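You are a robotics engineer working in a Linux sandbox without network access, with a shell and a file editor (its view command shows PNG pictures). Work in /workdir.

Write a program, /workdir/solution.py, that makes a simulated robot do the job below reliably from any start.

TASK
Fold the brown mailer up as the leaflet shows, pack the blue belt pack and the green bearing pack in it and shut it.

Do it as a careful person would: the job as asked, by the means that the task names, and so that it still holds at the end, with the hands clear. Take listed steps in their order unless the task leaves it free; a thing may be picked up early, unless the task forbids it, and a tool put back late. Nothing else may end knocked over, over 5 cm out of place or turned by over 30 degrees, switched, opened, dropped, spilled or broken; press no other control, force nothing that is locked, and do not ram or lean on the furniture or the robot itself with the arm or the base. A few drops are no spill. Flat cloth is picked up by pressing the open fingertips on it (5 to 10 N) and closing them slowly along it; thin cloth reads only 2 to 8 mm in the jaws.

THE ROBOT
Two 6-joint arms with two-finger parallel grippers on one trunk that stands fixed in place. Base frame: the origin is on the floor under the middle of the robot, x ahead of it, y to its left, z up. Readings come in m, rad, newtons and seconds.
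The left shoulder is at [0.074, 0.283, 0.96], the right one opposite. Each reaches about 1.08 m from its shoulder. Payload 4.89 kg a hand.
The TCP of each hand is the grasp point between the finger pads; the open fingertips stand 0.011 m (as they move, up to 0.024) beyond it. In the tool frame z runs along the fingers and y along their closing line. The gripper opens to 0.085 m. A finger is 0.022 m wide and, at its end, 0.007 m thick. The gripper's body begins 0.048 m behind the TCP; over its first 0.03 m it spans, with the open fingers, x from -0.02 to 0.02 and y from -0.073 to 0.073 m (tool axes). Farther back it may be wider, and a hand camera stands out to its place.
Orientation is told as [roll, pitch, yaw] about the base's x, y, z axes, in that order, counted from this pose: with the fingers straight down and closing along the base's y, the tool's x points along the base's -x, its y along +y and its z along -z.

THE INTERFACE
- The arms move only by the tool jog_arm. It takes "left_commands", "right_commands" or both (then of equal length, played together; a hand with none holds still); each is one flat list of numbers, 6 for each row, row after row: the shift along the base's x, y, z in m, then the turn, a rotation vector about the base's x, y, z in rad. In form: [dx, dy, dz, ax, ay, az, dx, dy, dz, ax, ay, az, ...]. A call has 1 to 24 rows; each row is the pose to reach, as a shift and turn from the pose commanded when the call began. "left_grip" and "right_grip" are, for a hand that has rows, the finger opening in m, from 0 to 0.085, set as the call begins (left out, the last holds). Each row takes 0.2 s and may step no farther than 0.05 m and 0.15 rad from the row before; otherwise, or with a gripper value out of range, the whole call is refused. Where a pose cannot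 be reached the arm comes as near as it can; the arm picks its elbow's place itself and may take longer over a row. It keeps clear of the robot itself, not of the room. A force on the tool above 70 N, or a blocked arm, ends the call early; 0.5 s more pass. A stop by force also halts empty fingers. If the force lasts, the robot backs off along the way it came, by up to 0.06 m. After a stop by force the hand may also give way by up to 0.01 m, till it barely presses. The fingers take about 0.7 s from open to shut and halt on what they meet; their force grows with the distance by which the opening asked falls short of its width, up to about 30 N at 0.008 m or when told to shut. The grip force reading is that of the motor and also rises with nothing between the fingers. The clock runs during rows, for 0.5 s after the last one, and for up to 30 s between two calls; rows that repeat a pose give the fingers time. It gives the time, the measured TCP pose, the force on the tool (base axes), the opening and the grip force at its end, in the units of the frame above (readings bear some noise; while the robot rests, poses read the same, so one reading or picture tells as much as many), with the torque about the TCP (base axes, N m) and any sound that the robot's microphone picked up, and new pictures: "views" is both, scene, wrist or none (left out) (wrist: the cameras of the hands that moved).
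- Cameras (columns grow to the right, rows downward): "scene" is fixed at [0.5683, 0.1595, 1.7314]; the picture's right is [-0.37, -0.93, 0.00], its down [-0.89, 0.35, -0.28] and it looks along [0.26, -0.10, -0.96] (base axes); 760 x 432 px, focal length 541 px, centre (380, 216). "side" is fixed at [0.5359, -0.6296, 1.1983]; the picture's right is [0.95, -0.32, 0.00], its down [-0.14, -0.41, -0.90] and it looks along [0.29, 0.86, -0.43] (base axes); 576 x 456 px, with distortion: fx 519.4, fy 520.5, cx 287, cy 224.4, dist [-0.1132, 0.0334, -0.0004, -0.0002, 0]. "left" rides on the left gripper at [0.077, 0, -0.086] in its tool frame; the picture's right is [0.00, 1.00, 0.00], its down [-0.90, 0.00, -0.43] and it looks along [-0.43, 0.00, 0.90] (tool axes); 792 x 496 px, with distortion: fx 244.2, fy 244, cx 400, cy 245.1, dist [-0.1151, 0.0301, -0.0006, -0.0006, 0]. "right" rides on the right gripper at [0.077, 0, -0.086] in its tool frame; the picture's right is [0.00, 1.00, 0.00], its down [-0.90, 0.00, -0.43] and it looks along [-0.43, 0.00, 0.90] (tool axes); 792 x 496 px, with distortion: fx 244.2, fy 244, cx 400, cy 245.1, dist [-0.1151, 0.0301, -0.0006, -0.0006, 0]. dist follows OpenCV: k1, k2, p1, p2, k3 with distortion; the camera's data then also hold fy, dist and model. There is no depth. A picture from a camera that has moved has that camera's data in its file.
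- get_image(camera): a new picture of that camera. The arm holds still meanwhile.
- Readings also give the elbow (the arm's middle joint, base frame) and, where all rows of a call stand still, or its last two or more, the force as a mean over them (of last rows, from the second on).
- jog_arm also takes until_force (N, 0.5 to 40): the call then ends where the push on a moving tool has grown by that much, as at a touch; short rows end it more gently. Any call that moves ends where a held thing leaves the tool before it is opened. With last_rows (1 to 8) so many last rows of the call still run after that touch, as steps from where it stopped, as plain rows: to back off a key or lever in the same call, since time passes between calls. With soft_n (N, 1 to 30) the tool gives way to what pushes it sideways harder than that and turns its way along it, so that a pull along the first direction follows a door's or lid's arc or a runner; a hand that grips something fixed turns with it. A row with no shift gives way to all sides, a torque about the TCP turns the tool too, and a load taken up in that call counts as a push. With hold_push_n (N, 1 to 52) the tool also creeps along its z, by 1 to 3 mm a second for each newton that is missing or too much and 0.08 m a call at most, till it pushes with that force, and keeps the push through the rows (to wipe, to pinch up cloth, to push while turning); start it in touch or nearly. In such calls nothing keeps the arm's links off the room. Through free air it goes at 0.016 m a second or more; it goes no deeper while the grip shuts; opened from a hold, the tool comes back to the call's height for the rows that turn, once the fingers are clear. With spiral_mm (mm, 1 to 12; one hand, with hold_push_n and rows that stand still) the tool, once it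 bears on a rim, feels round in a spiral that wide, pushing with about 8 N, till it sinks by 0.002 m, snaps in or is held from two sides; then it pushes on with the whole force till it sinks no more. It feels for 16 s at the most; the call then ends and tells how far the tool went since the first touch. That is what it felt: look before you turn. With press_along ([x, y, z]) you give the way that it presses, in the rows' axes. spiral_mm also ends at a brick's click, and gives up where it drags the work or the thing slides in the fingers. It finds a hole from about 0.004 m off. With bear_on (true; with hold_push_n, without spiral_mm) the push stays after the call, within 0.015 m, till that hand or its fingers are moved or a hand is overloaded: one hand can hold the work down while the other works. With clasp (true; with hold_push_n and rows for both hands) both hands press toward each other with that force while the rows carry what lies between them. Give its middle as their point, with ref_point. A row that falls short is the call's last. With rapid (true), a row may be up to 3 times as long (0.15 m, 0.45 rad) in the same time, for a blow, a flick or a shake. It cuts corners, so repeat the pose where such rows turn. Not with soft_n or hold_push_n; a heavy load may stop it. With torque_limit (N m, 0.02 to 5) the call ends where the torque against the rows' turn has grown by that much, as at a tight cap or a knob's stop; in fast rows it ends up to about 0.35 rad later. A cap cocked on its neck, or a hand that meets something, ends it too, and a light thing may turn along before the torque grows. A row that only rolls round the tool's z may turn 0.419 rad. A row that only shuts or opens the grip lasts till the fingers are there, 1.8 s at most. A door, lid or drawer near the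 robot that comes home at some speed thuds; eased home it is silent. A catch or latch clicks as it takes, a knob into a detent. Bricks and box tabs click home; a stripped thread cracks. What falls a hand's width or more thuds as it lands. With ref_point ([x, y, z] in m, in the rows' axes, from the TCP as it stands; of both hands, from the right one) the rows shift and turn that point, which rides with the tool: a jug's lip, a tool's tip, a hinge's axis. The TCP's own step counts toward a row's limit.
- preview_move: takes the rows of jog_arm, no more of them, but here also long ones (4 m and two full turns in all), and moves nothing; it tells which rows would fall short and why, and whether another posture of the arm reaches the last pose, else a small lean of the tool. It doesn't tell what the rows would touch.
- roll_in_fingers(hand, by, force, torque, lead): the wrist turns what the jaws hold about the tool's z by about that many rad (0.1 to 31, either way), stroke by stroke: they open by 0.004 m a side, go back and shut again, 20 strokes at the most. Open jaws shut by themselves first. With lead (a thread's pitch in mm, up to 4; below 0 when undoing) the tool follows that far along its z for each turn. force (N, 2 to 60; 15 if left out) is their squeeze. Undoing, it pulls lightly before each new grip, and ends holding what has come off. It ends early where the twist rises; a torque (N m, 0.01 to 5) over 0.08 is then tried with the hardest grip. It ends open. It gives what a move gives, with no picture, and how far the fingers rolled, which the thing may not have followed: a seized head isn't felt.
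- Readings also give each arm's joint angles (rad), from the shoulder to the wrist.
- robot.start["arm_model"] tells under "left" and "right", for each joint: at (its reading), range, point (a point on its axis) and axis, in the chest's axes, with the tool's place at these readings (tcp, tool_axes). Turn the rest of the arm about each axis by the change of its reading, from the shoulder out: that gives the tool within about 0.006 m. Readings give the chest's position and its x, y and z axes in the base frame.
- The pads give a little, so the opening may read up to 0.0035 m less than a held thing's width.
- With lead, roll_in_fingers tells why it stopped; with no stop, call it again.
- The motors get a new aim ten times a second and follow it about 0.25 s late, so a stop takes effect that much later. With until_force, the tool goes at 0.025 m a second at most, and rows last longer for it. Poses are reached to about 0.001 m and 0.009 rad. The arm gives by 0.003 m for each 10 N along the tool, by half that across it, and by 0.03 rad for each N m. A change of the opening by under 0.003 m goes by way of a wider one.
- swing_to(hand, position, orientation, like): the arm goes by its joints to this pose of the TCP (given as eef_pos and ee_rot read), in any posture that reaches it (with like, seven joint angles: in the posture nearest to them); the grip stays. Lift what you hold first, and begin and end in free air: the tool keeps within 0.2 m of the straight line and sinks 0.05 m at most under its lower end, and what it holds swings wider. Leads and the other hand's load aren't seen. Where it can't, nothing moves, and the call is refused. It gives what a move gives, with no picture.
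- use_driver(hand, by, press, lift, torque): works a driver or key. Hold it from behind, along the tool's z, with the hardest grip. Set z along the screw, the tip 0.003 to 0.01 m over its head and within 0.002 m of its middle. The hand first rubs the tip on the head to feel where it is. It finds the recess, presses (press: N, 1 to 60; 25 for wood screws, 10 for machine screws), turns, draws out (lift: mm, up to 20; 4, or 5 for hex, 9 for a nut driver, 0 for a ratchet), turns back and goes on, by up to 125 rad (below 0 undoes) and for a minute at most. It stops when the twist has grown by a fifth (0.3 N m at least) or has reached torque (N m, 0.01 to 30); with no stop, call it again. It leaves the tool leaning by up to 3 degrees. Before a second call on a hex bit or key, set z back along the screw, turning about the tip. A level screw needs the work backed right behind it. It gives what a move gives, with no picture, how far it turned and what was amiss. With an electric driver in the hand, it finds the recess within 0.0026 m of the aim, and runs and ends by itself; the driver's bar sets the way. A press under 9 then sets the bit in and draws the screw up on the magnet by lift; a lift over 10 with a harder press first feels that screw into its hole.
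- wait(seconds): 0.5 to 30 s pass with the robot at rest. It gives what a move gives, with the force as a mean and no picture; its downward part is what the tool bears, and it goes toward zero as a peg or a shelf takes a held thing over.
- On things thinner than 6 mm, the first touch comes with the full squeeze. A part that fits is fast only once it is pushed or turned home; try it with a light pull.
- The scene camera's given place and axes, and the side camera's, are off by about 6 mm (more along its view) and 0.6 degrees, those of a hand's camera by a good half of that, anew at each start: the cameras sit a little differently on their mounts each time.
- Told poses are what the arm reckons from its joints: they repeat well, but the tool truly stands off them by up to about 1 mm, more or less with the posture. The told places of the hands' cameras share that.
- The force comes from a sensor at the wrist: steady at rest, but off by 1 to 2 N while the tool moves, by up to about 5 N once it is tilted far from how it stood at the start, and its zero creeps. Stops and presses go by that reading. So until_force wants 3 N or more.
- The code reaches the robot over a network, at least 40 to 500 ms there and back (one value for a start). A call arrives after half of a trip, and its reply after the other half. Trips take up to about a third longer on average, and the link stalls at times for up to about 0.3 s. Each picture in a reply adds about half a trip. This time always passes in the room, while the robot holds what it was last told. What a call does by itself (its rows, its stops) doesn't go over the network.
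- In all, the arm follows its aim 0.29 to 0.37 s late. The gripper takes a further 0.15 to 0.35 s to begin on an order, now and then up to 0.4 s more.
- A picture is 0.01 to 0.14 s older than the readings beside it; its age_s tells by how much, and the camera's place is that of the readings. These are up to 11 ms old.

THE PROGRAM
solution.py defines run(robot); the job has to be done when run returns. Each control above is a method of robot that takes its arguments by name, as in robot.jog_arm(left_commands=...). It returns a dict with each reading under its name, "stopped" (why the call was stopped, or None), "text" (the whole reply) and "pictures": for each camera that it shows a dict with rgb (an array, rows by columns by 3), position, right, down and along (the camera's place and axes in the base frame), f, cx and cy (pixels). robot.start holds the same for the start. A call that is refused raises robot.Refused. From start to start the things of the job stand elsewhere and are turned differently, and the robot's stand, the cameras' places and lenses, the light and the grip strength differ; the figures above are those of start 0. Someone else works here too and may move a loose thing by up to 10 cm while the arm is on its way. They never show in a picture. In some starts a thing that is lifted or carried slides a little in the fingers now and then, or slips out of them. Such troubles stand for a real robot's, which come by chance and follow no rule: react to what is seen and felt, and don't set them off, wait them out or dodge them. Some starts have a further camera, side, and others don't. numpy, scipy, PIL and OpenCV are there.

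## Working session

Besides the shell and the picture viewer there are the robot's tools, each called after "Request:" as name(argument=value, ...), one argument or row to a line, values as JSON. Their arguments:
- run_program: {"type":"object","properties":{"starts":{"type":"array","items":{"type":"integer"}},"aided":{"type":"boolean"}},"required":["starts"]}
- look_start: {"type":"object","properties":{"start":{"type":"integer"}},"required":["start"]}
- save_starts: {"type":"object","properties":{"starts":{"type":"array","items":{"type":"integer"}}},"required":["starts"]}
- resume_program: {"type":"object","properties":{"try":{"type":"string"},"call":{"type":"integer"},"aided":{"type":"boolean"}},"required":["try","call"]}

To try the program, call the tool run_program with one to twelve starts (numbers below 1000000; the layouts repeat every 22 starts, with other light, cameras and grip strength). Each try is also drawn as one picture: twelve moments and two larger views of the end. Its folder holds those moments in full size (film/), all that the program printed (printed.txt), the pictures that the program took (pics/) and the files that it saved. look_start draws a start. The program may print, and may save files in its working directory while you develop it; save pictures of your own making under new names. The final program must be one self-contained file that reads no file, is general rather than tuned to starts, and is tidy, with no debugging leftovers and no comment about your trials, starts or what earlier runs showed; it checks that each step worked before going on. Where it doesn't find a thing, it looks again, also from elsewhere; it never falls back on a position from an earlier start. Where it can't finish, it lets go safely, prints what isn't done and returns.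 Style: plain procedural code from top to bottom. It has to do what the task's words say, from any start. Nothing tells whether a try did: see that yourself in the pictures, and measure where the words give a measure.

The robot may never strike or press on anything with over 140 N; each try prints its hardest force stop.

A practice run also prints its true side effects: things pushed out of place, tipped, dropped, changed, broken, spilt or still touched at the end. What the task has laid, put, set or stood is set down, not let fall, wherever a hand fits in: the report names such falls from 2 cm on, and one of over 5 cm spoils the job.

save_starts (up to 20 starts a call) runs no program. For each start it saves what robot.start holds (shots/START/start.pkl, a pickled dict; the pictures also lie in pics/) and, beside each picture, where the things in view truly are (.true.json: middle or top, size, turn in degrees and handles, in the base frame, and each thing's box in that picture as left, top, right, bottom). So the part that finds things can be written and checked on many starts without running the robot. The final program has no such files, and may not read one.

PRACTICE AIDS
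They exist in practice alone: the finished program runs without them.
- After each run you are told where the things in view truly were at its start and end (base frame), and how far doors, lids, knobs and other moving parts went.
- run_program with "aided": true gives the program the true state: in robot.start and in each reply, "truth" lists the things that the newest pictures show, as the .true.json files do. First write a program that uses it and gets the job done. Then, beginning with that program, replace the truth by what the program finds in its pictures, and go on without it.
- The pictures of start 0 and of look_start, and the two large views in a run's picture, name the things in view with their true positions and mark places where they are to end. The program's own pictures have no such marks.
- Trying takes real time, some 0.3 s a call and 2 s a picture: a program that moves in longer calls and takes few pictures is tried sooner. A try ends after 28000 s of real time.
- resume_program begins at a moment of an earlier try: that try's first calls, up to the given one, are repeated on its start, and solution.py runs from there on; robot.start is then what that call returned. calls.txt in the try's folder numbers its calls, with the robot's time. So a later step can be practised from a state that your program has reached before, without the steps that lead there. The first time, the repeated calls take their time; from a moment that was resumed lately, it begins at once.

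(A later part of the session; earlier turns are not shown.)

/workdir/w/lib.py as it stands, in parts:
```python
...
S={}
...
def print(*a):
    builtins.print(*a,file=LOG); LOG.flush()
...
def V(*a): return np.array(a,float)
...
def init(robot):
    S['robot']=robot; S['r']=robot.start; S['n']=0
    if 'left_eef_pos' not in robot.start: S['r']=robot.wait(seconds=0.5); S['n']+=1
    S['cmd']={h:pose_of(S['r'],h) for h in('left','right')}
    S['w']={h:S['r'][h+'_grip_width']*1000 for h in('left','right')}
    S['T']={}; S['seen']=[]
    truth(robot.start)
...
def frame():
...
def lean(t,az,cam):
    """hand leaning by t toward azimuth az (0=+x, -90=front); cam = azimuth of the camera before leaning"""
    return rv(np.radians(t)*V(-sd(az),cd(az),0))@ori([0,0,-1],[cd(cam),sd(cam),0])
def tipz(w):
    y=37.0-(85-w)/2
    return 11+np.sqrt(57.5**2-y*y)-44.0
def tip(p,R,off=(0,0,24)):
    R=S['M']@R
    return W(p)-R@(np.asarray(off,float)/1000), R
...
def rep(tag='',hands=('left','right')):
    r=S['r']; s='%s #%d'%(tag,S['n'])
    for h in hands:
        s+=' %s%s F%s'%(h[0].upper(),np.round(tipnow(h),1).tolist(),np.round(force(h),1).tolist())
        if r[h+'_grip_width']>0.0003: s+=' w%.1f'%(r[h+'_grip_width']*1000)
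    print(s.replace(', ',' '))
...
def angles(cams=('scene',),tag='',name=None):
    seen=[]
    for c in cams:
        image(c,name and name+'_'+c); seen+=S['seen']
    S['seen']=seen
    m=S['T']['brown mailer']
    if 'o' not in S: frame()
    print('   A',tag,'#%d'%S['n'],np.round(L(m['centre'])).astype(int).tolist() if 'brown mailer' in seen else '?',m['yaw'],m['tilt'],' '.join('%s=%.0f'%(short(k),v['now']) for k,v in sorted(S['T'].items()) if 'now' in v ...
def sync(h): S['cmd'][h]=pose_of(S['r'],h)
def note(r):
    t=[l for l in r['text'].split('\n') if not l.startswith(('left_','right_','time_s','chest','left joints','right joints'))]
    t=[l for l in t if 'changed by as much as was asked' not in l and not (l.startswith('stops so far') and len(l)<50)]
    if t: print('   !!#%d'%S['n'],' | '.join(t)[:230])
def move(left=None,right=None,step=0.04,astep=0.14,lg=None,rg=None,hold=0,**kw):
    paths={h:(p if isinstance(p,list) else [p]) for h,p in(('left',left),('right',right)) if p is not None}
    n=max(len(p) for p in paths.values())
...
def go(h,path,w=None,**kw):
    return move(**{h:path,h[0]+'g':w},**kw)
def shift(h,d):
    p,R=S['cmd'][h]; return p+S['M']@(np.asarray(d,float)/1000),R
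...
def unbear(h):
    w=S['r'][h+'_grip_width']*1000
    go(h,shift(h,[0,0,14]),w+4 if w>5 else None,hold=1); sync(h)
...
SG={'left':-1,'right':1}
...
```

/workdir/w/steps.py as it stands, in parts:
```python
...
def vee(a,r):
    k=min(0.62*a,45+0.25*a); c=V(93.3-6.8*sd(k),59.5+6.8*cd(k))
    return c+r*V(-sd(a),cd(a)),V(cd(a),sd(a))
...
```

```bash
cd /workdir && ./lg
```

```text
/workdir/runs/014_start7
   A  #2 [0, 0, 1] -85.0 0 bw=68 fw=68 lbe=83 lfe=83 LW=44 rbe=81 rfe=81 RW=48
right #4 L[-76.9 68.3 44.2] F[-2.3 8.7 1.6]
   A  #5 [0, -1, 1] -84.0 0 bw=87 fw=68 lbe=83 lfe=83 LW=44 l=-13 rbe=81 rfe=81 RW=48
   A rest #7 [0, -1, 1] -84.0 0 bw=77 fw=68 lbe=83 lfe=83 LW=44 rbe=81 rfe=81 RW=48
right #9 L[-76.4 -67.5 42.6] F[-0.2 -5.4 -1.2]
   A  #10 [0, 0, 1] -85.0 0 bw=76 fw=92 lbe=82 lfe=83 rbe=81 rfe=81 RW=48
   A rest #12 [0, 0, 1] -85.0 0 bw=76 fw=79 lbe=82 lfe=83 rbe=81 rfe=81 RW=48
lift #14 L[-118.4 -40.0 94.0] F[-1.6 0.1 -3.6]
   A  #15 [0, 0, 1] -85.0 0 bw=74 fw=78 lbe=86 lfe=87 liw=5 low=80 lwt=5 rbe=81 rfe=81 RW=48
   A rest #17 [0, 0, 1] -85.0 0 bw=74 fw=78 lbe=83 lfe=83 low=37 rbe=81 rfe=81 RW=48
   A  #21 [0, 0, 1] -85.0 0 lbe=83 lfe=83 LW=45 low=37 rbe=81 rfe=81 RW=48
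hold #24 L[-227.2 -84.6 112.5] F[-0.1 0.1 -4.0] R[44.5 0.4 1.9] F[1.8 -7.6 24.9]
60 #26 L[-79.2 -0.4 62.2] F[-1.5 -1.1 0.6] w60.1
   A  #27 [-1, 1, 1] -85.0 0 bw=74 fw=77 lbe=103 lfe=107 liw=13 LW=45 low=94 lwt=36 rbe=81 rfe=80
over #28 L[-73.8 0.0 45.1] F[-1.2 0.7 1.7] w60.1
   A  #29 [-1, 1, 1] -85.0 0 bw=74 fw=77 lbe=107 lfe=104 liw=20 LW=45 low=93 lwt=62 rbe=81 rfe=80
C100 #31 L[-74.6 -0.6 42.3] F[0.6 -1.8 2.0] w56.2
   A  #32 [-1, 1, 1] -85.0 0 bw=74 fw=77 lbe=98 lfe=95 liw=33 LW=45 low=90 lwt=63 rbe=81 rfe=80
C110 #34 L[-74.7 -0.4 39.4] F[0.2 0.6 1.6] w51.5
   A  #35 [-1, 1, 1] -85.0 0 bw=74 fw=77 lbe=97 lfe=95 liw=48 LW=45 low=90 lwt=58 rbe=81 rfe=80
C120 #37 L[-75.3 -0.6 35.1] F[2.1 -1.3 1.2] w46.0
   A  #38 [-1, 1, 1] -85.0 0 bw=74 fw=77 lbe=88 lfe=89 liw=64 LW=45 low=87 lwt=55 rbe=81 rfe=80
C130 #40 L[-77.0 -0.3 32.0] F[2.7 0.3 0.3] w40.6
   A  #41 [-1, 1, 1] -85.0 0 bw=74 fw=77 lbe=89 lfe=89 liw=80 LW=45 low=88 lwt=49 rbe=81 rfe=80
C140 #43 L[-79.0 -0.3 29.4] F[3.5 -0.0 0.4] w34.7
   A  #44 [-1, 1, 1] -85.0 0 bw=75 fw=77 lbe=89 lfe=89 liw=94 LW=45 low=88 lwt=44 rbe=81 rfe=80
C150 #46 L[-81.0 -0.4 28.3] F[5.2 0.0 0.4] w30.4
   A  #47 [-1, 1, 1] -85.0 0 bw=75 fw=77 lbe=89 lfe=89 liw=105 LW=45 low=89 lwt=40 rbe=81 rfe=80
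   !!#48 stopped in row 1 (left hand): the held thing left the tool; the commanded pose is now the measured one
C160 #50 L[-82.5 -0.2 26.0] F[7.1 0.2 0.9] w26.9
   A  #51 [-1, 1, 1] -85.0 0 bw=76 fw=77 lbe=89 lfe=89 liw=111 LW=45 low=89 lwt=40 rbe=81 rfe=80
C170 #53 L[-85.0 0.1 25.9] F[8.6 -1.3 3.6] w22.6
   A  #54 [-1, 1, 1] -85.0 0 bw=78 fw=78 lbe=89 lfe=89 liw=114 LW=45 low=90 lwt=43 rbe=81 rfe=80
C180 #56 L[-86.6 0.0 26.0] F[10.1 1.1 4.9] w21.5
   A  #57 [-2, 1, 1] -85.0 0 bw=78 fw=78 lbe=89 lfe=89 liw=115 LW=45 low=90 lwt=45 rbe=80 rfe=79
shut #58 L[-87.0 0.1 25.9] F[9.3 -2.6 6.9] w21.1
   A  #59 [-2, 1, 1] -85.0 0 bw=78 fw=78 lbe=89 lfe=89 liw=115 LW=45 low=90 lwt=46 rbe=79 rfe=79
drag #60 L[-87.6 0.3 25.3] F[5.2 -5.7 20.5] w20.3
   A  #61 [-2, 1, 1] -85.0 0 bw=78 fw=79 lbe=89 lfe=89 liw=115 LW=45 low=90 lwt=47 rbe=79 rfe=78
   A open #63 [-2, 1, 1] -85.0 0 bw=78 fw=78 lbe=89 lfe=89 liw=110 LW=45 low=89 lwt=46 rbe=78 rfe=78
```

```bash
cd /workdir/runs/014_start7 && head -3 calls.txt; tail -2 calls.txt; python3 -c "
import cv2,numpy as np
a=[cv2.imread(f)[100:440,170:630] for f in ['w2_left.png','w3_140_left.png','w4_left.png']]
cv2.imwrite('/tmp/m.png',np.hstack(a))"
```

```text
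1 2.3 s jog_arm
2 3.6 s jog_arm
3 5.0 s jog_arm
135 207.4 s jog_arm
136 207.5 s get_image
```

View /tmp/m.png

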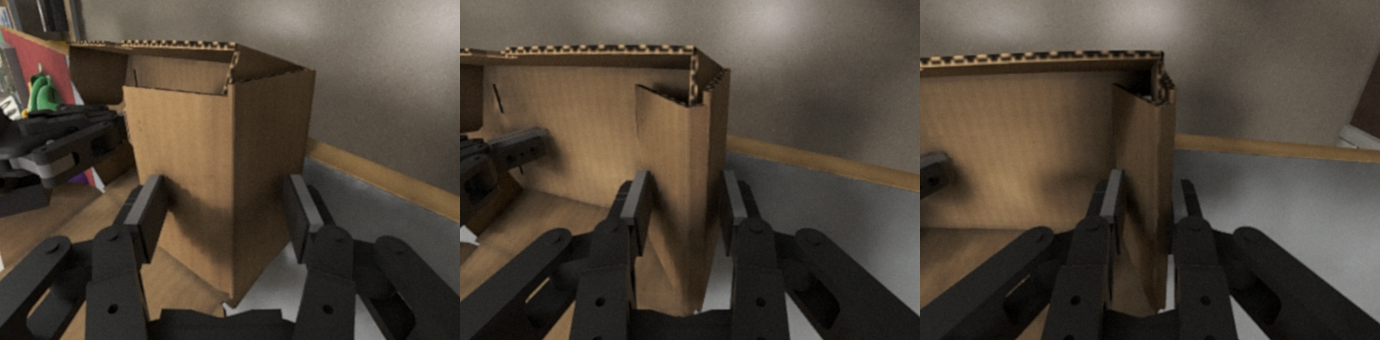

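```bash
cd /workdir
cat >> w/steps.py <<'EOF'
def squeeze(h,a0,a1=180):
    s=SG[h]; az=90-90*s
    def C(a):
        p,n=vee(a,36); p=p+1.5*n; q=V(95.3,24); d=q-p; v=np.linalg.norm(d); c=(p+q)/2
        return tip([s*c[0],0,c[1]],lean(np.degrees(np.arctan2(-d[1],d[0])),az,-90),(0,0,tipz(v))),v
    for a in range(a0,a1+1,15):
        p,v=C(a); go(h,p); go(h,p,v,hold=2); rep('C%d'%a,(h,)); angles((h,),'','w3_%d'%a)
def ear_press(h):
    s=SG[h]; R=lean(70,90-90*s,90+90*s)
    P=lambda z,w,x=98: tip([s*x,0,z],R,(-11,0,tipz(w)-14))
    go(h,[P(130,36,170),P(70,36)],36,hold=1); angles((h,),'above','e0')
    for z,w in ((54,36),(51,28),(48,20),(45.5,14)):
        go(h,P(z,w),w,step=0.003,hold=3); rep('press',(h,)); angles((h,),'','e1_%d'%w)
EOF
cat > w/r.py <<'EOF'
def run(robot):
    init(robot); angles(('left','right')); frame()
    unbear('right'); R=lean(20,0,-90); go('right',[tip([45,0,110],R),tip([150,0,140],R)]); angles(('left','right'),'free')
    ear_press('right'); h='left'; squeeze(h,120)
    go(h,shift(h,[0,0,0]),0,hold=3); rep('shut'); angles((h,),'','w4')
    go(h,shift(h,[0,0,0]),26,hold=4); angles((h,),'open','w6')
    go('right',shift('right',[0,0,30]),hold=1); angles(('left','right'),'released')
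EOF
./mk
```

```text
(no output)
```

Request:
resume_program(
  try="014_start7",
  call=108,
  aided=true,
)

```text
start 7: the program ran to its end; ended at 215 s after 39 calls; force stops 0; side effects: mailer left side is still touched; mailer left inner is still touched; picture: runs/015_start7/film.png
truly, at the start (base frame, m): brown mailer middle [0.751, 0.106, 0.741], turned -95.0 degrees; blue belt pack middle [0.933, 0.372, 0.748], turned -41.0 degrees; brown mailer inside top [0.755, 0.106, 0.743], turned -95.0 degrees; green bearing pack middle [0.914, -0.151, 0.748], turned 3.0 degrees; brown mailer right inner wall middle [0.735, -0.08, 0.741], turned to 0.0 degrees (shut 90.0, open 0.0); brown mailer left front ear middle [0.677, 0.228, 0.741], turned to -0.0 degrees (shut 90.0, open 0.0); green cloth middle [0.738, -0.399, 0.755], its own corners [[0.784, -0.355, 0.741], [0.672, -0.386, 0.741], [0.655, -0.457, 0.741], [0.863, -0.426, 0.741]], 30% lying open; brown mailer right front ear middle [0.657, -0.001, 0.741], turned to -0.0 degrees (shut 90.0, open 0.0); brown mailer right wall top middle [0.738, -0.048, 0.741], turned to 0.0 degrees (shut 90.0, open 0.0); brown mailer left inner wall middle [0.767, 0.292, 0.741], turned to 0.0 degrees (shut 90.0, open 0.0); brown mailer left wall top middle [0.764, 0.261, 0.741], turned to 0.0 degrees (shut 90.0, open 0.0); brown mailer left outer wall middle [0.761, 0.228, 0.741], turned to -0.0 degrees (shut 90.0, open 0.0); brown mailer right outer wall middle [0.74, -0.016, 0.741], turned to -0.0 degrees (shut 90.0, open 0.0); purple dusting nozzle middle [0.902, -0.305, 0.779], turned -90.0 degrees; brown mailer front wall middle [0.666, 0.114, 0.741], turned to 0.0 degrees (shut 90.0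, open 0.0); brown mailer right back ear middle [0.825, -0.015, 0.741], turned to 0.0 degrees (shut 90.0, open 0.0)
truly, at the end (base frame, m): brown mailer middle [0.629, 0.098, 0.741], turned -85.0 degrees; blue belt pack middle [0.933, 0.372, 0.748], turned -41.0 degrees; brown mailer inside top [0.633, 0.099, 0.743], turned -85.0 degrees; green bearing pack middle [0.914, -0.151, 0.748], turned 3.0 degrees; brown mailer left inner wall middle [0.622, 0.175, 0.778], turned to 107.6 degrees (shut 90.0, open 0.0); brown mailer left wall top middle [0.621, 0.189, 0.802], turned to 49.0 degrees (shut 90.0, open 0.0); brown mailer left outer wall middle [0.621, 0.192, 0.771], turned to 89.0 degrees (shut 90.0, open 0.0); brown mailer left front ear middle [0.585, 0.185, 0.773], turned to 89.3 degrees (shut 90.0, open 0.0); brown mailer left back ear middle [0.658, 0.191, 0.773], turned to 89.3 degrees (shut 90.0, open 0.0); brown mailer right lid wing middle [0.699, 0.008, 0.857], turned to 47.4 degrees (shut 90.0, open 0.0); brown mailer right back ear middle [0.676, 0.003, 0.773], turned to 69.5 degrees (shut 90.0, open 0.0); brown mailer right front ear middle [0.6, -0.004, 0.773], turned to 69.3 degrees (shut 90.0, open 0.0); brown mailer right outer wall middle [0.64, -0.024, 0.742], turned to 0.1 degrees (shut 90.0, open 0.0); brown mailer left lid wing middle [0.683, 0.201, 0.856], turned to 41.8 degrees (shut 90.0, open 0.0); brown mailer right wall top middle [0.643, -0.056, 0.742], turned to -0.6 degrees (shut 90.0, open 0.0); brown mailer front wall middle [0.568, 0.093, 0.77], turned to 80.7 degrees (shut 90.0, open 0.0)
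truly, parts that move: brown mailer right inner wall turns from 90 (shut) to 0 (open) degrees: 0 at the start, 0 to 0.6 on the way, 0.5 at the end; brown mailer left front ear turns from 90 (shut) to 0 (open) degrees: -0 at the start, -0 to 106.8 on the way, 89.3 at the end; brown mailer right front ear turns from 90 (shut) to 0 (open) degrees: -0 at the start, -0 to 81.2 on the way, 69.3 at the end; brown mailer right wall top turns from 90 (shut) to 0 (open) degrees: 0 at the start, -0.6 to 0 on the way, -0.6 at the end; brown mailer left inner wall turns from 90 (shut) to 0 (open) degrees: 0 at the start, 0 to 122.3 on the way, 107.6 at the end; brown mailer left wall top turns from 90 (shut) to 0 (open) degrees: 0 at the start, 0 to 63.1 on the way, 49 at the end; brown mailer left outer wall turns from 90 (shut) to 0 (open) degrees: -0 at the start, -0 to 93.8 on the way, 89 at the end; brown mailer right outer wall turns from 90 (shut) to 0 (open) degrees: -0 at the start, -0 to 0.4 on the way, 0.1 at the end
```

```bash
cd /workdir && ./lg
```

```text
/workdir/runs/015_start7
   A  #2 [0, 0, 1] -85.0 0 bw=74 fw=77 lbe=97 lfe=95 liw=48 LW=45 low=90 lwt=58 rbe=81 rfe=80
   A free #6 [0, 0, 1] -85.0 0 bw=74 fw=77 lbe=96 lfe=94 liw=50 LW=45 low=90 lwt=58 rbe=81 rfe=80 RW=48
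   A above #8 [0, 0, 1] -85.0 0 fw=77 lbe=94 lfe=92 liw=51 LW=45 low=89 lwt=58 rbe=81 rfe=80 RW=48
press #9 R[80.5 0.6 60.9] F[-1.1 -1.4 1.0] w35.5
   A  #10 [0, 0, 1] -85.0 0 lbe=94 lfe=92 liw=51 LW=45 low=89 lwt=58 rbe=82 rfe=80 RW=48
press #11 R[80.7 0.9 57.9] F[-1.5 -1.4 1.6] w27.7
   A  #12 [0, 0, 1] -85.0 0 lbe=91 lfe=92 liw=50 LW=45 low=89 lwt=58 rbe=81 rfe=80 RW=48
press #13 R[81.1 0.6 55.2] F[-1.2 -1.8 2.8] w19.9
   A  #14 [0, 0, 1] -85.0 0 lbe=89 lfe=90 liw=50 LW=44 low=89 lwt=59 rbe=78 rfe=77 RW=48
press #15 R[80.5 0.8 52.0] F[-1.7 0.6 -0.8] w13.7
   A  #16 [0, 0, 1] -85.0 0 lbe=90 lfe=89 liw=50 LW=44 low=88 lwt=60 rbe=75 rfe=76 RW=48
C120 #18 L[-75.5 0.1 32.9] F[1.0 -0.3 1.0] w46.0
   A  #19 [1, 1, 1] -85.0 0 lbe=90 lfe=89 liw=60 LW=46 low=87 lwt=62 rbe=74 rfe=75 RW=48
C135 #21 L[-78.4 0.4 28.5] F[0.5 0.3 1.2] w37.8
   A  #22 [-1, 1, 1] -85.0 0 lbe=89 lfe=89 liw=77 LW=44 low=88 lwt=58 rbe=72 rfe=74 RW=48
C150 #24 L[-82.3 0.4 25.5] F[-0.7 -0.8 1.4] w30.0
   A  #25 [-2, 2, 1] -85.0 0 lbe=89 lfe=89 liw=95 LW=42 low=88 lwt=53 rbe=71 rfe=72 RW=48
   !!#26 stopped in row 1 (left hand): the held thing left the tool; the commanded pose is now the measured one
C165 #28 L[-84.5 -0.8 24.5] F[0.6 0.1 0.3] w21.8
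   A  #29 [-1, 0, 2] -85.0 0 lbe=89 lfe=89 liw=110 LW=42 low=89 lwt=50 rbe=70 rfe=69 RW=48
C180 #31 L[-88.8 -0.6 25.0] F[0.3 0.5 3.1] w12.9
   A  #32 [0, 1, 1] -85.0 0 lbe=90 lfe=90 liw=122 LW=42 low=90 lwt=52 rbe=70 rfe=69 RW=47
shut #33 L[-88.9 -0.5 24.8] F[-0.9 -0.5 2.0] w9.4 R[80.4 0.6 51.7] F[-1.6 -0.2 -2.4] w14.0
   A  #34 [1, 1, 2] -85.0 0 lbe=90 lfe=90 liw=122 LW=42 low=90 lwt=57 rbe=70 rfe=69 RW=47
   A open #36 [-5, 1, 1] -85.0 0 lbe=89 lfe=89 liw=108 LW=42 low=89 lwt=49 rbe=70 rfe=69 RW=47
   A released #39 [-5, 1, 2] -85.0 0 fw=81 lbe=89 lfe=89 liw=108 LW=42 low=89 lwt=49 rbe=70 rfe=69 RW=47
```

```bash
cd /workdir/runs/015_start7 && python3 -c "
import cv2,numpy as np
a=[cv2.imread(f)[60:400,170:630] for f in ['e1_36_right.png','e1_14_right.png','w4_left.png']]
cv2.imwrite('/tmp/m.png',np.hstack(a))"
```

```text
(no output)
```

View /tmp/m.png

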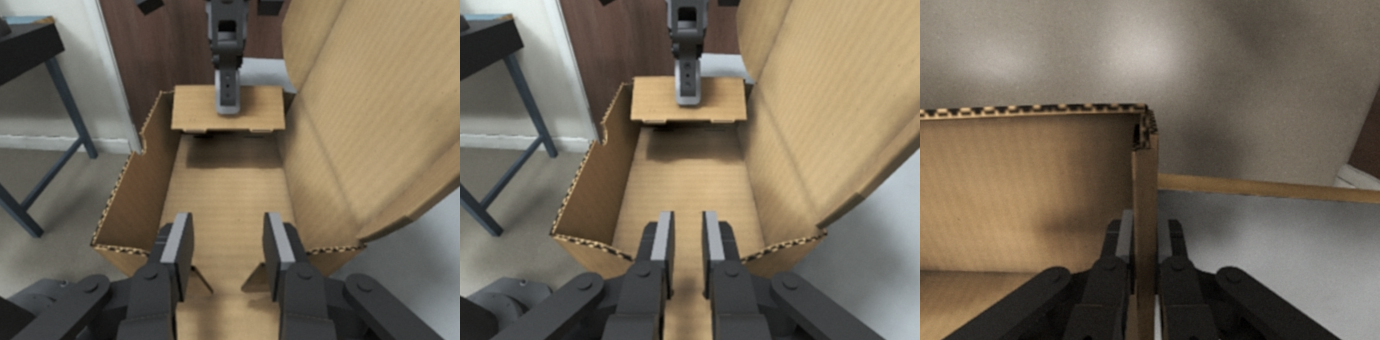

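```bash
cd /workdir && cat > w/r.py <<'EOF'
def run(robot):
    init(robot); angles(('left','right','scene','side')); frame(); h='left'
    for k in range(3):
        go('right',shift('right',[0,0,-2]),hold=2); rep('deeper'); angles(('left','scene','side'))
    for k in range(4):
        go(h,shift(h,[0,0,-2]),hold=2); rep('drag'); angles(('left','scene','side'))
    go(h,shift(h,[0,0,0]),26,hold=4); angles((h,),'open','w6')
    go('right',shift('right',[0,0,30]),hold=1); angles(('left','right','scene','side'),'released')
EOF
./mk
```

```text
(no output)
```

Request:
resume_program(
  try="015_start7",
  call=141,
  aided=true,
)

```text
start 7: the program ran to its end; ended at 228 s after 39 calls; force stops 0; side effects: mailer left side is still touched; mailer left inner is still touched; picture: runs/016_start7/film.png
truly, at the start (base frame, m): brown mailer middle [0.751, 0.106, 0.741], turned -95.0 degrees; blue belt pack middle [0.933, 0.372, 0.748], turned -41.0 degrees; brown mailer inside top [0.755, 0.106, 0.743], turned -95.0 degrees; green bearing pack middle [0.914, -0.151, 0.748], turned 3.0 degrees; brown mailer right inner wall middle [0.735, -0.08, 0.741], turned to 0.0 degrees (shut 90.0, open 0.0); brown mailer left front ear middle [0.677, 0.228, 0.741], turned to -0.0 degrees (shut 90.0, open 0.0); green cloth middle [0.738, -0.399, 0.755], its own corners [[0.784, -0.355, 0.741], [0.672, -0.386, 0.741], [0.655, -0.457, 0.741], [0.863, -0.426, 0.741]], 30% lying open; brown mailer right front ear middle [0.657, -0.001, 0.741], turned to -0.0 degrees (shut 90.0, open 0.0); brown mailer right wall top middle [0.738, -0.048, 0.741], turned to 0.0 degrees (shut 90.0, open 0.0); brown mailer left inner wall middle [0.767, 0.292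, 0.741], turned to 0.0 degrees (shut 90.0, open 0.0); brown mailer left wall top middle [0.764, 0.261, 0.741], turned to 0.0 degrees (shut 90.0, open 0.0); brown mailer left outer wall middle [0.761, 0.228, 0.741], turned to -0.0 degrees (shut 90.0, open 0.0); brown mailer right outer wall middle [0.74, -0.016, 0.741], turned to -0.0 degrees (shut 90.0, open 0.0); purple dusting nozzle middle [0.902, -0.305, 0.779], turned -90.0 degrees; brown mailer front wall middle [0.666, 0.114, 0.741], turned to 0.0 degrees (shut 90.0, open 0.0); brown mailer right back ear middle [0.825, -0.015, 0.741], turned to 0.0 degrees (shut 90.0, open 0.0)
truly, at the end (base frame, m): brown mailer middle [0.629, 0.098, 0.742], turned -85.0 degrees; blue belt pack middle [0.933, 0.372, 0.748], turned -41.0 degrees; brown mailer inside top [0.633, 0.099, 0.743], turned -85.0 degrees; green bearing pack middle [0.914, -0.151, 0.748], turned 3.0 degrees; brown mailer left inner wall middle [0.622, 0.175, 0.778], turned to 105.9 degrees (shut 90.0, open 0.0); brown mailer left wall top middle [0.621, 0.19, 0.802], turned to 49.4 degrees (shut 90.0, open 0.0); brown mailer left outer wall middle [0.621, 0.192, 0.771], turned to 88.8 degrees (shut 90.0, open 0.0); brown mailer left front ear middle [0.585, 0.185, 0.773], turned to 89.3 degrees (shut 90.0, open 0.0); brown mailer left back ear middle [0.657, 0.192, 0.773], turned to 89.3 degrees (shut 90.0, open 0.0); brown mailer right back ear middle [0.676, 0.003, 0.772], turned to 67.6 degrees (shut 90.0, open 0.0); brown mailer right front ear middle [0.6, -0.005, 0.772], turned to 65.0 degrees (shut 90.0, open 0.0); brown mailer right lid wing middle [0.698, 0.008, 0.857], turned to 47.4 degrees (shut 90.0, open 0.0); brown mailer right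 outer wall middle [0.64, -0.024, 0.742], turned to 0.1 degrees (shut 90.0, open 0.0); brown mailer left lid wing middle [0.682, 0.201, 0.856], turned to 41.8 degrees (shut 90.0, open 0.0); brown mailer right wall top middle [0.643, -0.056, 0.742], turned to -0.5 degrees (shut 90.0, open 0.0); brown mailer front wall middle [0.569, 0.093, 0.77], turned to 81.0 degrees (shut 90.0, open 0.0)
truly, parts that move: brown mailer right inner wall turns from 90 (shut) to 0 (open) degrees: 0 at the start, 0 to 0.5 on the way, 0.5 at the end; brown mailer left front ear turns from 90 (shut) to 0 (open) degrees: -0 at the start, -0 to 94.8 on the way, 89.3 at the end; brown mailer right front ear turns from 90 (shut) to 0 (open) degrees: -0 at the start, -0 to 80.4 on the way, 65 at the end; brown mailer right wall top turns from 90 (shut) to 0 (open) degrees: 0 at the start, -0.6 to 0 on the way, -0.5 at the end; brown mailer left inner wall turns from 90 (shut) to 0 (open) degrees: 0 at the start, 0 to 122.3 on the way, 105.9 at the end; brown mailer left wall top turns from 90 (shut) to 0 (open) degrees: 0 at the start, 0 to 63.1 on the way, 49.4 at the end; brown mailer left outer wall turns from 90 (shut) to 0 (open) degrees: -0 at the start, -0 to 90.5 on the way, 88.8 at the end; brown mailer right outer wall turns from 90 (shut) to 0 (open) degrees: -0 at the start, -0 to 0.4 on the way, 0.1 at the end
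```

```bash
cd /workdir && ./lg
```

```text
/workdir/runs/016_start7
   A  #4 [0, 0, 2] -85.0 0 lbe=90 lfe=90 liw=122 LW=42 low=90 lwt=57 rbe=70 rfe=69 RW=47
deeper #5 L[-90.0 -1.8 24.6] F[-1.0 -0.6 2.4] w9.4 R[79.3 -1.1 49.7] F[-2.1 0.1 -2.5] w14.0
   A  #8 [0, 0, 2] -85.0 0 lbe=90 lfe=90 liw=122 LW=42 low=90 lwt=58 rbe=70 rfe=69 RW=47
deeper #9 L[-89.9 -1.8 24.7] F[-0.4 -0.1 2.5] w9.4 R[79.3 -0.6 48.1] F[-1.1 1.9 -0.1] w13.7
   A  #12 [1, 0, 2] -85.0 0 lbe=90 lfe=90 liw=122 LW=42 low=90 lwt=58 rbe=70 rfe=68 RW=47
deeper #13 L[-89.9 -1.8 24.8] F[0.2 -0.1 3.1] w9.4 R[79.5 -0.7 47.9] F[-1.2 0.3 3.8] w13.7
   A  #16 [1, 0, 2] -85.0 0 lbe=90 lfe=90 liw=122 LW=42 low=90 lwt=58 rbe=69 rfe=68 RW=47
drag #17 L[-89.9 -1.7 24.2] F[-1.1 -0.3 4.0] w9.7 R[79.5 -0.7 47.9] F[-1.0 0.6 2.9] w13.7
   A  #20 [1, 0, 1] -85.0 0 lbe=90 lfe=90 liw=121 LW=42 low=90 lwt=58 rbe=69 rfe=67 RW=47
drag #21 L[-90.2 -1.7 24.1] F[-1.4 -0.5 8.1] w9.7 R[79.6 -0.7 47.8] F[-0.8 0.5 2.8] w13.7
   A  #24 [1, 0, 1] -85.0 0 lbe=90 lfe=90 liw=121 LW=42 low=90 lwt=58 rbe=69 rfe=67 RW=47
drag #25 L[-90.2 -1.6 24.1] F[-2.1 -2.6 14.9] w9.7 R[79.5 -0.9 47.6] F[-1.0 0.4 1.9] w13.7
   A  #28 [1, 0, 1] -85.0 0 lbe=90 lfe=90 liw=121 LW=42 low=90 lwt=59 rbe=69 rfe=66 RW=47
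drag #29 L[-90.2 -1.5 24.1] F[-2.3 -2.2 17.6] w9.7 R[79.7 -1.1 47.5] F[-0.8 0.4 1.7] w13.7
   A  #32 [1, 0, 1] -85.0 0 lbe=90 lfe=90 liw=120 LW=42 low=90 lwt=59 rbe=68 rfe=66 RW=47
   A open #34 [0, 0, 1] -85.0 0 lbe=89 lfe=89 liw=111 LW=42 low=89 lwt=53 rbe=68 rfe=65 RW=47
   A released #39 [-6, -1, 2] -85.0 0 fw=81 lbe=89 lfe=89 liw=106 LW=42 low=89 lwt=49 rbe=68 rfe=65 RW=47
```

```bash
cd /workdir && python3 - <<'EOF'
s=open('w/lib.py').read()
s=s.replace("""    if 'o' not in S: frame()
""","""    if 'o' not in S: frame()
    for e in ('front','back'):
        k='brown mailer %s wall'%e
        for q in ('left','right'):
            t='brown mailer %s %s ear'%(q,e)
            if k not in seen and t in seen:
                a=S['M'].T@V(*S['T'][t]['axis']); a*=np.sign(a[2])
                S['T'][k]=dict(now=np.degrees(np.arctan2(a[2],a[1]*(1 if e=='back' else -1)))); S['est']=S.get('est',[])+[k]; seen=seen+[k]
""")
open('w/lib.py','w').write(s)
EOF
cat > w/r.py <<'EOF'
def run(robot):
    init(robot); angles(('left','right')); frame(); h='left'
    print(S['T']['brown mailer left front ear']); print(S['T']['brown mailer left inner wall'])
    go('right',shift('right',[0,0,40]),0,hold=1); angles(('left','right'),'released')
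    R=lean(45,-60,-90)
    go('right',[tip([120,-100,130],R),tip([-40,-95,70],R),tip([-40,-85,40],R)],hold=1)
    go('right',tip([-40,-58,40],R),until_force=14); rep('front'); angles(('left','right'))
    go('right',[tip([-40,-85,40],R),tip([-40,-95,110],R)]); angles(('left','right'))
    R=lean(50,20,-90)
    go('right',[tip([180,0,130],R),tip([180,110,110],R),tip([150,100,60],R),tip([70,90,45],R)],hold=1)
    go('right',tip([70,62,45],R),until_force=10); rep('back'); angles(('left','right'))
    go('right',[tip([70,90,45],R),tip([180,110,110],R),tip([180,0,130],R)]); angles(('left','right'))
    R=lean(50,-50,-90)
    go('right',[tip([0,-60,130],R),tip([-88,-38,85],R)],hold=1); angles(('right',),'','t0')
    go('right',tip([-88,-38,62],R),until_force=30); rep('top'); angles(('left','right'),'','t1')
    go('right',[tip([-88,-38,85],R),tip([0,-60,130],R)])
    go(h,shift(h,[0,0,0]),26,hold=4); angles((h,'right'),'open','w6')
EOF
./mk
```

```text
(no output)
```

Request:
resume_program(
  try="015_start7",
  call=141,
  aided=true,
)

```text
start 7: the program ran to its end; ended at 240 s after 28 calls; force stops 0; side effects: mailer left side is still touched; mailer left inner is still touched; picture: runs/017_start7/film.png
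truly, at the start (base frame, m): brown mailer middle [0.751, 0.106, 0.741], turned -95.0 degrees; blue belt pack middle [0.933, 0.372, 0.748], turned -41.0 degrees; brown mailer inside top [0.755, 0.106, 0.743], turned -95.0 degrees; green bearing pack middle [0.914, -0.151, 0.748], turned 3.0 degrees; brown mailer right inner wall middle [0.735, -0.08, 0.741], turned to 0.0 degrees (shut 90.0, open 0.0); brown mailer left front ear middle [0.677, 0.228, 0.741], turned to -0.0 degrees (shut 90.0, open 0.0); green cloth middle [0.738, -0.399, 0.755], its own corners [[0.784, -0.355, 0.741], [0.672, -0.386, 0.741], [0.655, -0.457, 0.741], [0.863, -0.426, 0.741]], 30% lying open; brown mailer right front ear middle [0.657, -0.001, 0.741], turned to -0.0 degrees (shut 90.0, open 0.0); brown mailer right wall top middle [0.738, -0.048, 0.741], turned to 0.0 degrees (shut 90.0, open 0.0); brown mailer left inner wall middle [0.767, 0.292, 0.741], turned to 0.0 degrees (shut 90.0, open 0.0); brown mailer left wall top middle [0.764, 0.261, 0.741], turned to 0.0 degrees (shut 90.0, open 0.0); brown mailer left outer wall middle [0.761, 0.228, 0.741], turned to -0.0 degrees (shut 90.0, open 0.0); brown mailer right outer wall middle [0.74, -0.016, 0.741], turned to -0.0 degrees (shut 90.0, open 0.0); purple dusting nozzle middle [0.902, -0.305, 0.779], turned -90.0 degrees; brown mailer front wall middle [0.666, 0.114, 0.741], turned to 0.0 degrees (shut 90.0, open 0.0); brown mailer right back ear middle [0.825, -0.015, 0.741], turned to 0.0 degrees (shut 90.0, open 0.0)
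truly, at the end (base frame, m): brown mailer middle [0.633, 0.099, 0.741], turned -85.0 degrees; blue belt pack middle [0.933, 0.372, 0.748], turned -41.0 degrees; brown mailer inside top [0.637, 0.099, 0.743], turned -85.0 degrees; green bearing pack middle [0.914, -0.151, 0.748], turned 3.0 degrees; brown mailer left inner wall middle [0.626, 0.175, 0.778], turned to 105.6 degrees (shut 90.0, open 0.0); brown mailer left wall top middle [0.625, 0.19, 0.802], turned to 49.7 degrees (shut 90.0, open 0.0); brown mailer left outer wall middle [0.624, 0.192, 0.771], turned to 88.7 degrees (shut 90.0, open 0.0); brown mailer left front ear middle [0.589, 0.185, 0.773], turned to 89.2 degrees (shut 90.0, open 0.0); brown mailer left back ear middle [0.661, 0.192, 0.773], turned to 89.2 degrees (shut 90.0, open 0.0); brown mailer left lid wing middle [0.684, 0.202, 0.856], turned to 41.8 degrees (shut 90.0, open 0.0); brown mailer front wall middle [0.573, 0.093, 0.77], turned to 81.5 degrees (shut 90.0, open 0.0); brown mailer back wall middle [0.694, 0.104, 0.77], turned to 81.5 degrees (shut 90.0, open 0.0); brown mailer lid middle [0.707, 0.106, 0.853], turned to -1.2 degrees (shut 90.0, open 0.0); brown mailer right front ear middle [0.605, -0.003, 0.772], turned to 69.4 degrees (shut 90.0, open 0.0); brown mailer right lid wing middle [0.701, 0.008, 0.857], turned to 47.4 degrees (shut 90.0, open 0.0); brown mailer tuck flap middle [0.721, 0.107, 0.932], turned to -0.0 degrees (shut 90.0, open 0.0)
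truly, parts that move: brown mailer right inner wall turns from 90 (shut) to 0 (open) degrees: 0 at the start, 0 to 0.5 on the way, 0.5 at the end; brown mailer left front ear turns from 90 (shut) to 0 (open) degrees: -0 at the start, -0 to 90 on the way, 89.2 at the end; brown mailer right front ear turns from 90 (shut) to 0 (open) degrees: -0 at the start, -0 to 69.4 on the way, 69.4 at the end; brown mailer right wall top turns from 90 (shut) to 0 (open) degrees: 0 at the start, -0.6 to 0 on the way, -0.6 at the end; brown mailer left inner wall turns from 90 (shut) to 0 (open) degrees: 0 at the start, 0 to 122.3 on the way, 105.6 at the end; brown mailer left wall top turns from 90 (shut) to 0 (open) degrees: 0 at the start, 0 to 59.9 on the way, 49.7 at the end; brown mailer left outer wall turns from 90 (shut) to 0 (open) degrees: -0 at the start, -0 to 90.5 on the way, 88.7 at the end; brown mailer right outer wall turns from 90 (shut) to 0 (open) degrees: -0 at the start, -0 to 0.5 on the way, 0.5 at the end
```

```bash
cd /workdir && ./lg
```

```text
/workdir/runs/017_start7
   A  #2 [0, 0, 2] -85.0 0 bw=81 fw=81 lbe=90 lfe=90 liw=122 LW=42 low=90 lwt=57 rbe=70 rfe=69 RW=47
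{'name': 'brown mailer left front ear', 'centre': [0.586, 0.178, 0.773], 'handles': [[0.606, 0.18, 0.772]], 'moves': 'turns', 'axis': [0.16, 0.02, -0.99], 'pivot': [0.561, 0.175, 0.771], 'now': 89.9, 'shut_open': [90.0, 0.0]}
{'name': 'brown mailer left inner wall', 'centre': [0.622, 0.178, 0.775], 'handles': [[0.622, 0.178, 0.754]], 'moves': 'turns', 'axis': [1.0, 0.09, 0.0], 'pivot': [0.622, 0.178, 0.804], 'now': 122.2, 'shut_open': [90.0, 0.0]}
   A released #5 [1, 0, 2] -85.0 0 bw=81 fw=81 lbe=90 lfe=90 liw=122 LW=42 low=90 lwt=58 rbe=70 rfe=69 RW=47
front #7 L[-90.7 1.9 25.2] F[1.1 0.6 1.1] w9.4 R[-40.5 -68.9 40.6] F[-0.3 -1.2 1.4]
   A  #9 [-1, 6, 2] -84.0 0 bw=82 fw=81 lbe=90 lfe=90 liw=121 LW=42 low=90 lwt=59 rbe=70 rfe=69
   A  #12 [-1, 5, 2] -84.0 0 bw=82 fw=81 lbe=90 lfe=90 liw=121 LW=42 low=90 lwt=59 rbe=70 rfe=69
back #14 L[-91.3 -0.7 24.7] F[-3.1 -6.7 1.4] w10.5 R[72.1 64.4 46.1] F[3.2 7.2 -2.6]
   A  #16 [-2, -5, 2] -89.0 0 bw=82 fw=82 lbe=90 lfe=90 liw=120 LW=42 low=90 lwt=60 rbe=70 RW=47
   A  #19 [-1, 4, 2] -84.0 0 bw=82 fw=82 lbe=90 lfe=90 liw=120 LW=42 low=90 lwt=60 RW=47
   A  #21 [-3, 2, 4] -87.0 1 bw=82 fw=82 lbe=90 lfe=90 liw=120 LW=42 low=90 lwt=60 rbe=70 rfe=69
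top #22 L[-94.0 4.0 24.1] F[-16.2 5.0 -0.1] w9.4 R[-84.4 -39.1 68.9] F[16.1 -4.5 9.9]
   A  #24 [-4, 2, 3] -87.0 1 bw=82 fw=82 lbe=90 lfe=90 liw=120 LW=42 low=90 lwt=59 rbe=70 rfe=69
   A open #28 [-7, 3, 1] -85.0 0 bw=82 fw=82 lbe=89 lfe=89 liw=106 LW=42 low=89 lwt=50 rfe=69 RW=47
```

```bash
cd /workdir && python3 - <<'EOF'
s=open('w/steps.py').read()
a=s.index("def ear_press")
s=s[:a]+'''def ear_press(h):
    s=SG[h]; R=lean(70,90-90*s,90+90*s)
    P=lambda z,w,x=98: tip([s*x,0,z],R,(-11,0,tipz(w)-14))
    go(h,[P(130,36,170),P(70,36)],36,hold=1); angles((h,),'above','e0')
    for x,z,w in ((98,53,36),(96,49,28),(94,45,20),(92,41,14),(91,37,10)):
        go(h,P(z,w,x),w,step=0.003,hold=3); rep('press',(h,)); angles((h,),'','e1_%d'%w)
'''
open('w/steps.py','w').write(s)
EOF
cat > w/r.py <<'EOF'
def run(robot):
    init(robot); angles(('left','right')); frame()
    unbear('right'); R=lean(20,0,-90); go('right',[tip([45,0,110],R),tip([150,0,140],R)]); angles(('left','right'),'free')
    ear_press('right'); h='left'; squeeze(h,120)
    go(h,shift(h,[0,0,0]),0,hold=3); rep('shut'); angles((h,),'','w4')
    go(h,shift(h,[0,0,0]),26,hold=4); angles((h,),'open','w6')
    go('right',shift('right',[0,0,35]),hold=1); angles(('left','right'),'released')
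EOF
./mk
```

```text
(no output)
```

Request:
resume_program(
  try="014_start7",
  call=105,
  aided=true,
)

```text
start 7: the program ran to its end; ended at 225 s after 47 calls; force stops 0; side effects: mailer left dust is still touched; mailer left inner is still touched; mailer right dust is still touched; picture: runs/018_start7/film.png
truly, at the start (base frame, m): brown mailer middle [0.751, 0.106, 0.741], turned -95.0 degrees; blue belt pack middle [0.933, 0.372, 0.748], turned -41.0 degrees; brown mailer inside top [0.755, 0.106, 0.743], turned -95.0 degrees; green bearing pack middle [0.914, -0.151, 0.748], turned 3.0 degrees; brown mailer right inner wall middle [0.735, -0.08, 0.741], turned to 0.0 degrees (shut 90.0, open 0.0); brown mailer left front ear middle [0.677, 0.228, 0.741], turned to -0.0 degrees (shut 90.0, open 0.0); green cloth middle [0.738, -0.399, 0.755], its own corners [[0.784, -0.355, 0.741], [0.672, -0.386, 0.741], [0.655, -0.457, 0.741], [0.863, -0.426, 0.741]], 30% lying open; brown mailer right front ear middle [0.657, -0.001, 0.741], turned to -0.0 degrees (shut 90.0, open 0.0); brown mailer right wall top middle [0.738, -0.048, 0.741], turned to 0.0 degrees (shut 90.0, open 0.0); brown mailer left inner wall middle [0.767, 0.292, 0.741], turned to 0.0 degrees (shut 90.0, open 0.0); brown mailer left wall top middle [0.764, 0.261, 0.741], turned to 0.0 degrees (shut 90.0, open 0.0); brown mailer left outer wall middle [0.761, 0.228, 0.741], turned to -0.0 degrees (shut 90.0, open 0.0); brown mailer right outer wall middle [0.74, -0.016, 0.741], turned to -0.0 degrees (shut 90.0, open 0.0); purple dusting nozzle middle [0.902, -0.305, 0.779], turned -90.0 degrees; brown mailer front wall middle [0.666, 0.114, 0.741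], turned to 0.0 degrees (shut 90.0, open 0.0); brown mailer right back ear middle [0.825, -0.015, 0.741], turned to 0.0 degrees (shut 90.0, open 0.0)
truly, at the end (base frame, m): brown mailer middle [0.63, 0.081, 0.754], turned -92.0 degrees; blue belt pack middle [0.933, 0.372, 0.748], turned -41.0 degrees; brown mailer inside top [0.634, 0.081, 0.756], turned -92.0 degrees; green bearing pack middle [0.914, -0.151, 0.748], turned 3.0 degrees; brown mailer left wall top middle [0.635, 0.175, 0.808], turned to 72.3 degrees (shut 90.0, open 0.0); brown mailer left outer wall middle [0.634, 0.176, 0.778], turned to 89.9 degrees (shut 90.0, open 0.0); brown mailer left inner wall middle [0.634, 0.17, 0.78], turned to 107.8 degrees (shut 90.0, open 0.0); brown mailer left front ear middle [0.601, 0.174, 0.778], turned to 89.5 degrees (shut 90.0, open 0.0); brown mailer right back ear middle [0.659, -0.012, 0.787], turned to 80.8 degrees (shut 90.0, open 0.0); brown mailer left back ear middle [0.666, 0.171, 0.776], turned to 89.5 degrees (shut 90.0, open 0.0); brown mailer right lid wing middle [0.664, -0.008, 0.872], turned to 52.1 degrees (shut 90.0, open 0.0); brown mailer right front ear middle [0.592, -0.01, 0.789], turned to 78.7 degrees (shut 90.0, open 0.0); brown mailer right outer wall middle [0.625, -0.041, 0.762], turned to 0.4 degrees (shut 90.0, open 0.0); brown mailer left lid wing middle [0.668, 0.173, 0.861], turned to 78.5 degrees (shut 90.0, open 0.0); brown mailer right wall top middle [0.624, -0.073, 0.764], turned to -0.5 degrees (shut 90.0, open 0.0); brown mailer back wall middle [0.687, 0.08, 0.783], turned to 89.6 degrees (shut 90.0, open 0.0)
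truly, parts that move: brown mailer right inner wall turns from 90 (shut) to 0 (open) degrees: 0 at the start, 0 to 0.6 on the way, 0.5 at the end; brown mailer left front ear turns from 90 (shut) to 0 (open) degrees: -0 at the start, -0 to 106.8 on the way, 89.5 at the end; brown mailer right front ear turns from 90 (shut) to 0 (open) degrees: -0 at the start, -0 to 83.5 on the way, 78.7 at the end; brown mailer right wall top turns from 90 (shut) to 0 (open) degrees: 0 at the start, -0.6 to 0 on the way, -0.5 at the end; brown mailer left inner wall turns from 90 (shut) to 0 (open) degrees: 0 at the start, 0 to 109.5 on the way, 107.8 at the end; brown mailer left wall top turns from 90 (shut) to 0 (open) degrees: 0 at the start, 0 to 80.6 on the way, 72.3 at the end; brown mailer left outer wall turns from 90 (shut) to 0 (open) degrees: -0 at the start, -0 to 93.8 on the way, 89.9 at the end; brown mailer right outer wall turns from 90 (shut) to 0 (open) degrees: -0 at the start, -0 to 3.7 on the way, 0.4 at the end
```

```bash
cd /workdir && ./lg
```

```text
/workdir/runs/018_start7
   A  #2 [0, 0, 1] -85.0 0 bw=74 fw=77 lbe=98 lfe=95 liw=33 LW=45 low=90 lwt=63 rbe=81 rfe=80
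   A free #6 [0, 0, 1] -85.0 0 bw=74 fw=77 lbe=98 lfe=95 liw=34 LW=45 low=90 lwt=62 rbe=81 rfe=80 RW=48
   A above #8 [0, 0, 1] -85.0 0 bw=74 fw=77 lbe=97 lfe=94 liw=35 LW=45 low=89 lwt=62 rbe=81 rfe=80 RW=48
press #9 R[80.5 0.8 60.3] F[-1.7 -1.6 1.3] w35.5
   A  #10 [0, 0, 1] -85.0 0 bw=74 fw=77 lbe=97 lfe=95 liw=35 LW=45 low=89 lwt=63 rbe=81 rfe=80 RW=48
press #11 R[79.3 0.8 57.0] F[-1.0 -2.0 5.1] w27.3
   A  #12 [0, 0, 1] -85.0 0 bw=80 fw=77 lbe=92 lfe=94 liw=34 LW=45 low=89 lwt=63 rbe=82 rfe=80 RW=48
press #13 R[76.7 0.7 53.0] F[-0.7 -2.9 4.3] w16.8
   A  #14 [0, 0, 1] -85.0 0 bw=86 fw=82 lbe=89 lfe=89 liw=34 LW=45 low=89 lwt=64 rbe=84 rfe=82 RW=48
press #15 R[75.2 0.4 51.1] F[-1.2 -3.3 7.7] w12.1
   A  #16 [0, 0, 1] -85.0 0 bw=88 fw=84 lbe=90 lfe=89 liw=33 LW=44 low=89 lwt=64 rbe=86 rfe=82 RW=48
press #17 R[73.8 0.4 48.8] F[-0.1 -4.7 12.6] w6.2
   A  #18 [0, 0, 1] -85.0 0 bw=91 fw=85 lbe=90 lfe=89 liw=28 LW=41 low=88 lwt=69 rbe=87 rfe=83 RW=48
C120 #20 L[-75.1 -0.2 33.9] F[2.5 -0.5 0.4] w46.4
   A  #21 [0, 0, 1] -85.0 0 bw=91 fw=85 lbe=90 lfe=89 liw=41 LW=44 low=88 lwt=77 rbe=87 rfe=83 RW=48
C135 #23 L[-78.2 0.9 30.3] F[-1.9 0.6 1.9] w37.4
   A  #24 [0, 1, 2] -85.0 0 bw=91 fw=85 lbe=89 lfe=89 liw=54 LW=55 low=88 lwt=79 rbe=87 rfe=83 RW=48
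C150 #26 L[-82.2 1.4 27.9] F[-3.7 -0.1 4.6] w29.3
   A  #27 [0, 2, 2] -86.0 0 bw=91 fw=86 lbe=89 lfe=89 liw=69 LW=66 low=88 lwt=79 rbe=87 rfe=82 RW=48
C165 #29 L[-86.9 2.2 27.3] F[-6.6 0.0 7.1] w19.9
   A  #30 [0, 3, 3] -86.0 1 bw=91 fw=86 lbe=90 lfe=89 liw=88 LW=74 low=89 lwt=78 rbe=88 rfe=82 RW=48
   !!#32 stopped in row 3 (left hand): the held thing left the tool; the commanded pose is now the measured one
   !!#33 stopped in row 2 (left hand): the held thing left the tool; the commanded pose is now the measured one
   !!#34 stopped in row 1 (left hand): the held thing left the tool; the commanded pose is now the measured one
   !!#35 stopped in row 1 (left hand): the held thing left the tool; the commanded pose is now the measured one
   !!#36 stopped in row 1 (left hand): the held thing left the tool; the commanded pose is now the measured one
   !!#37 stopped in row 1 (left hand): the held thing left the tool; the commanded pose is now the measured one
   !!#38 stopped in row 1 (left hand): the held thing left the tool; the commanded pose is now the measured one
C180 #39 L[-88.6 3.3 28.8] F[-0.4 5.5 14.4] w11.7
   A  #40 [1, 2, 4] -90.0 2 bw=91 fw=86 lbe=90 lfe=90 liw=109 LW=81 low=90 lwt=71 rbe=73 rfe=79 RW=48 row=3
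shut #41 L[-88.3 3.0 28.4] F[-1.2 3.1 13.8] w12.1 R[73.8 0.7 48.7] F[-1.3 -0.4 0.4] w8.6
   A  #42 [1, 2, 4] -90.0 2 bw=90 fw=86 lbe=90 lfe=90 liw=109 LW=82 low=90 lwt=72 rbe=73 rfe=79 RW=48 row=3
   A open #44 [8, 2, 4] -91.0 2 bw=90 fw=86 lbe=90 lfe=90 liw=108 LW=72 low=90 lwt=72 rbe=81 rfe=79 RW=51 row=2
   A released #47 [12, 0, 14] -92.0 4 bw=90 fw=87 lbe=90 lfe=90 liw=108 LW=78 low=90 lwt=72 rbe=81 rfe=79 RW=52
```

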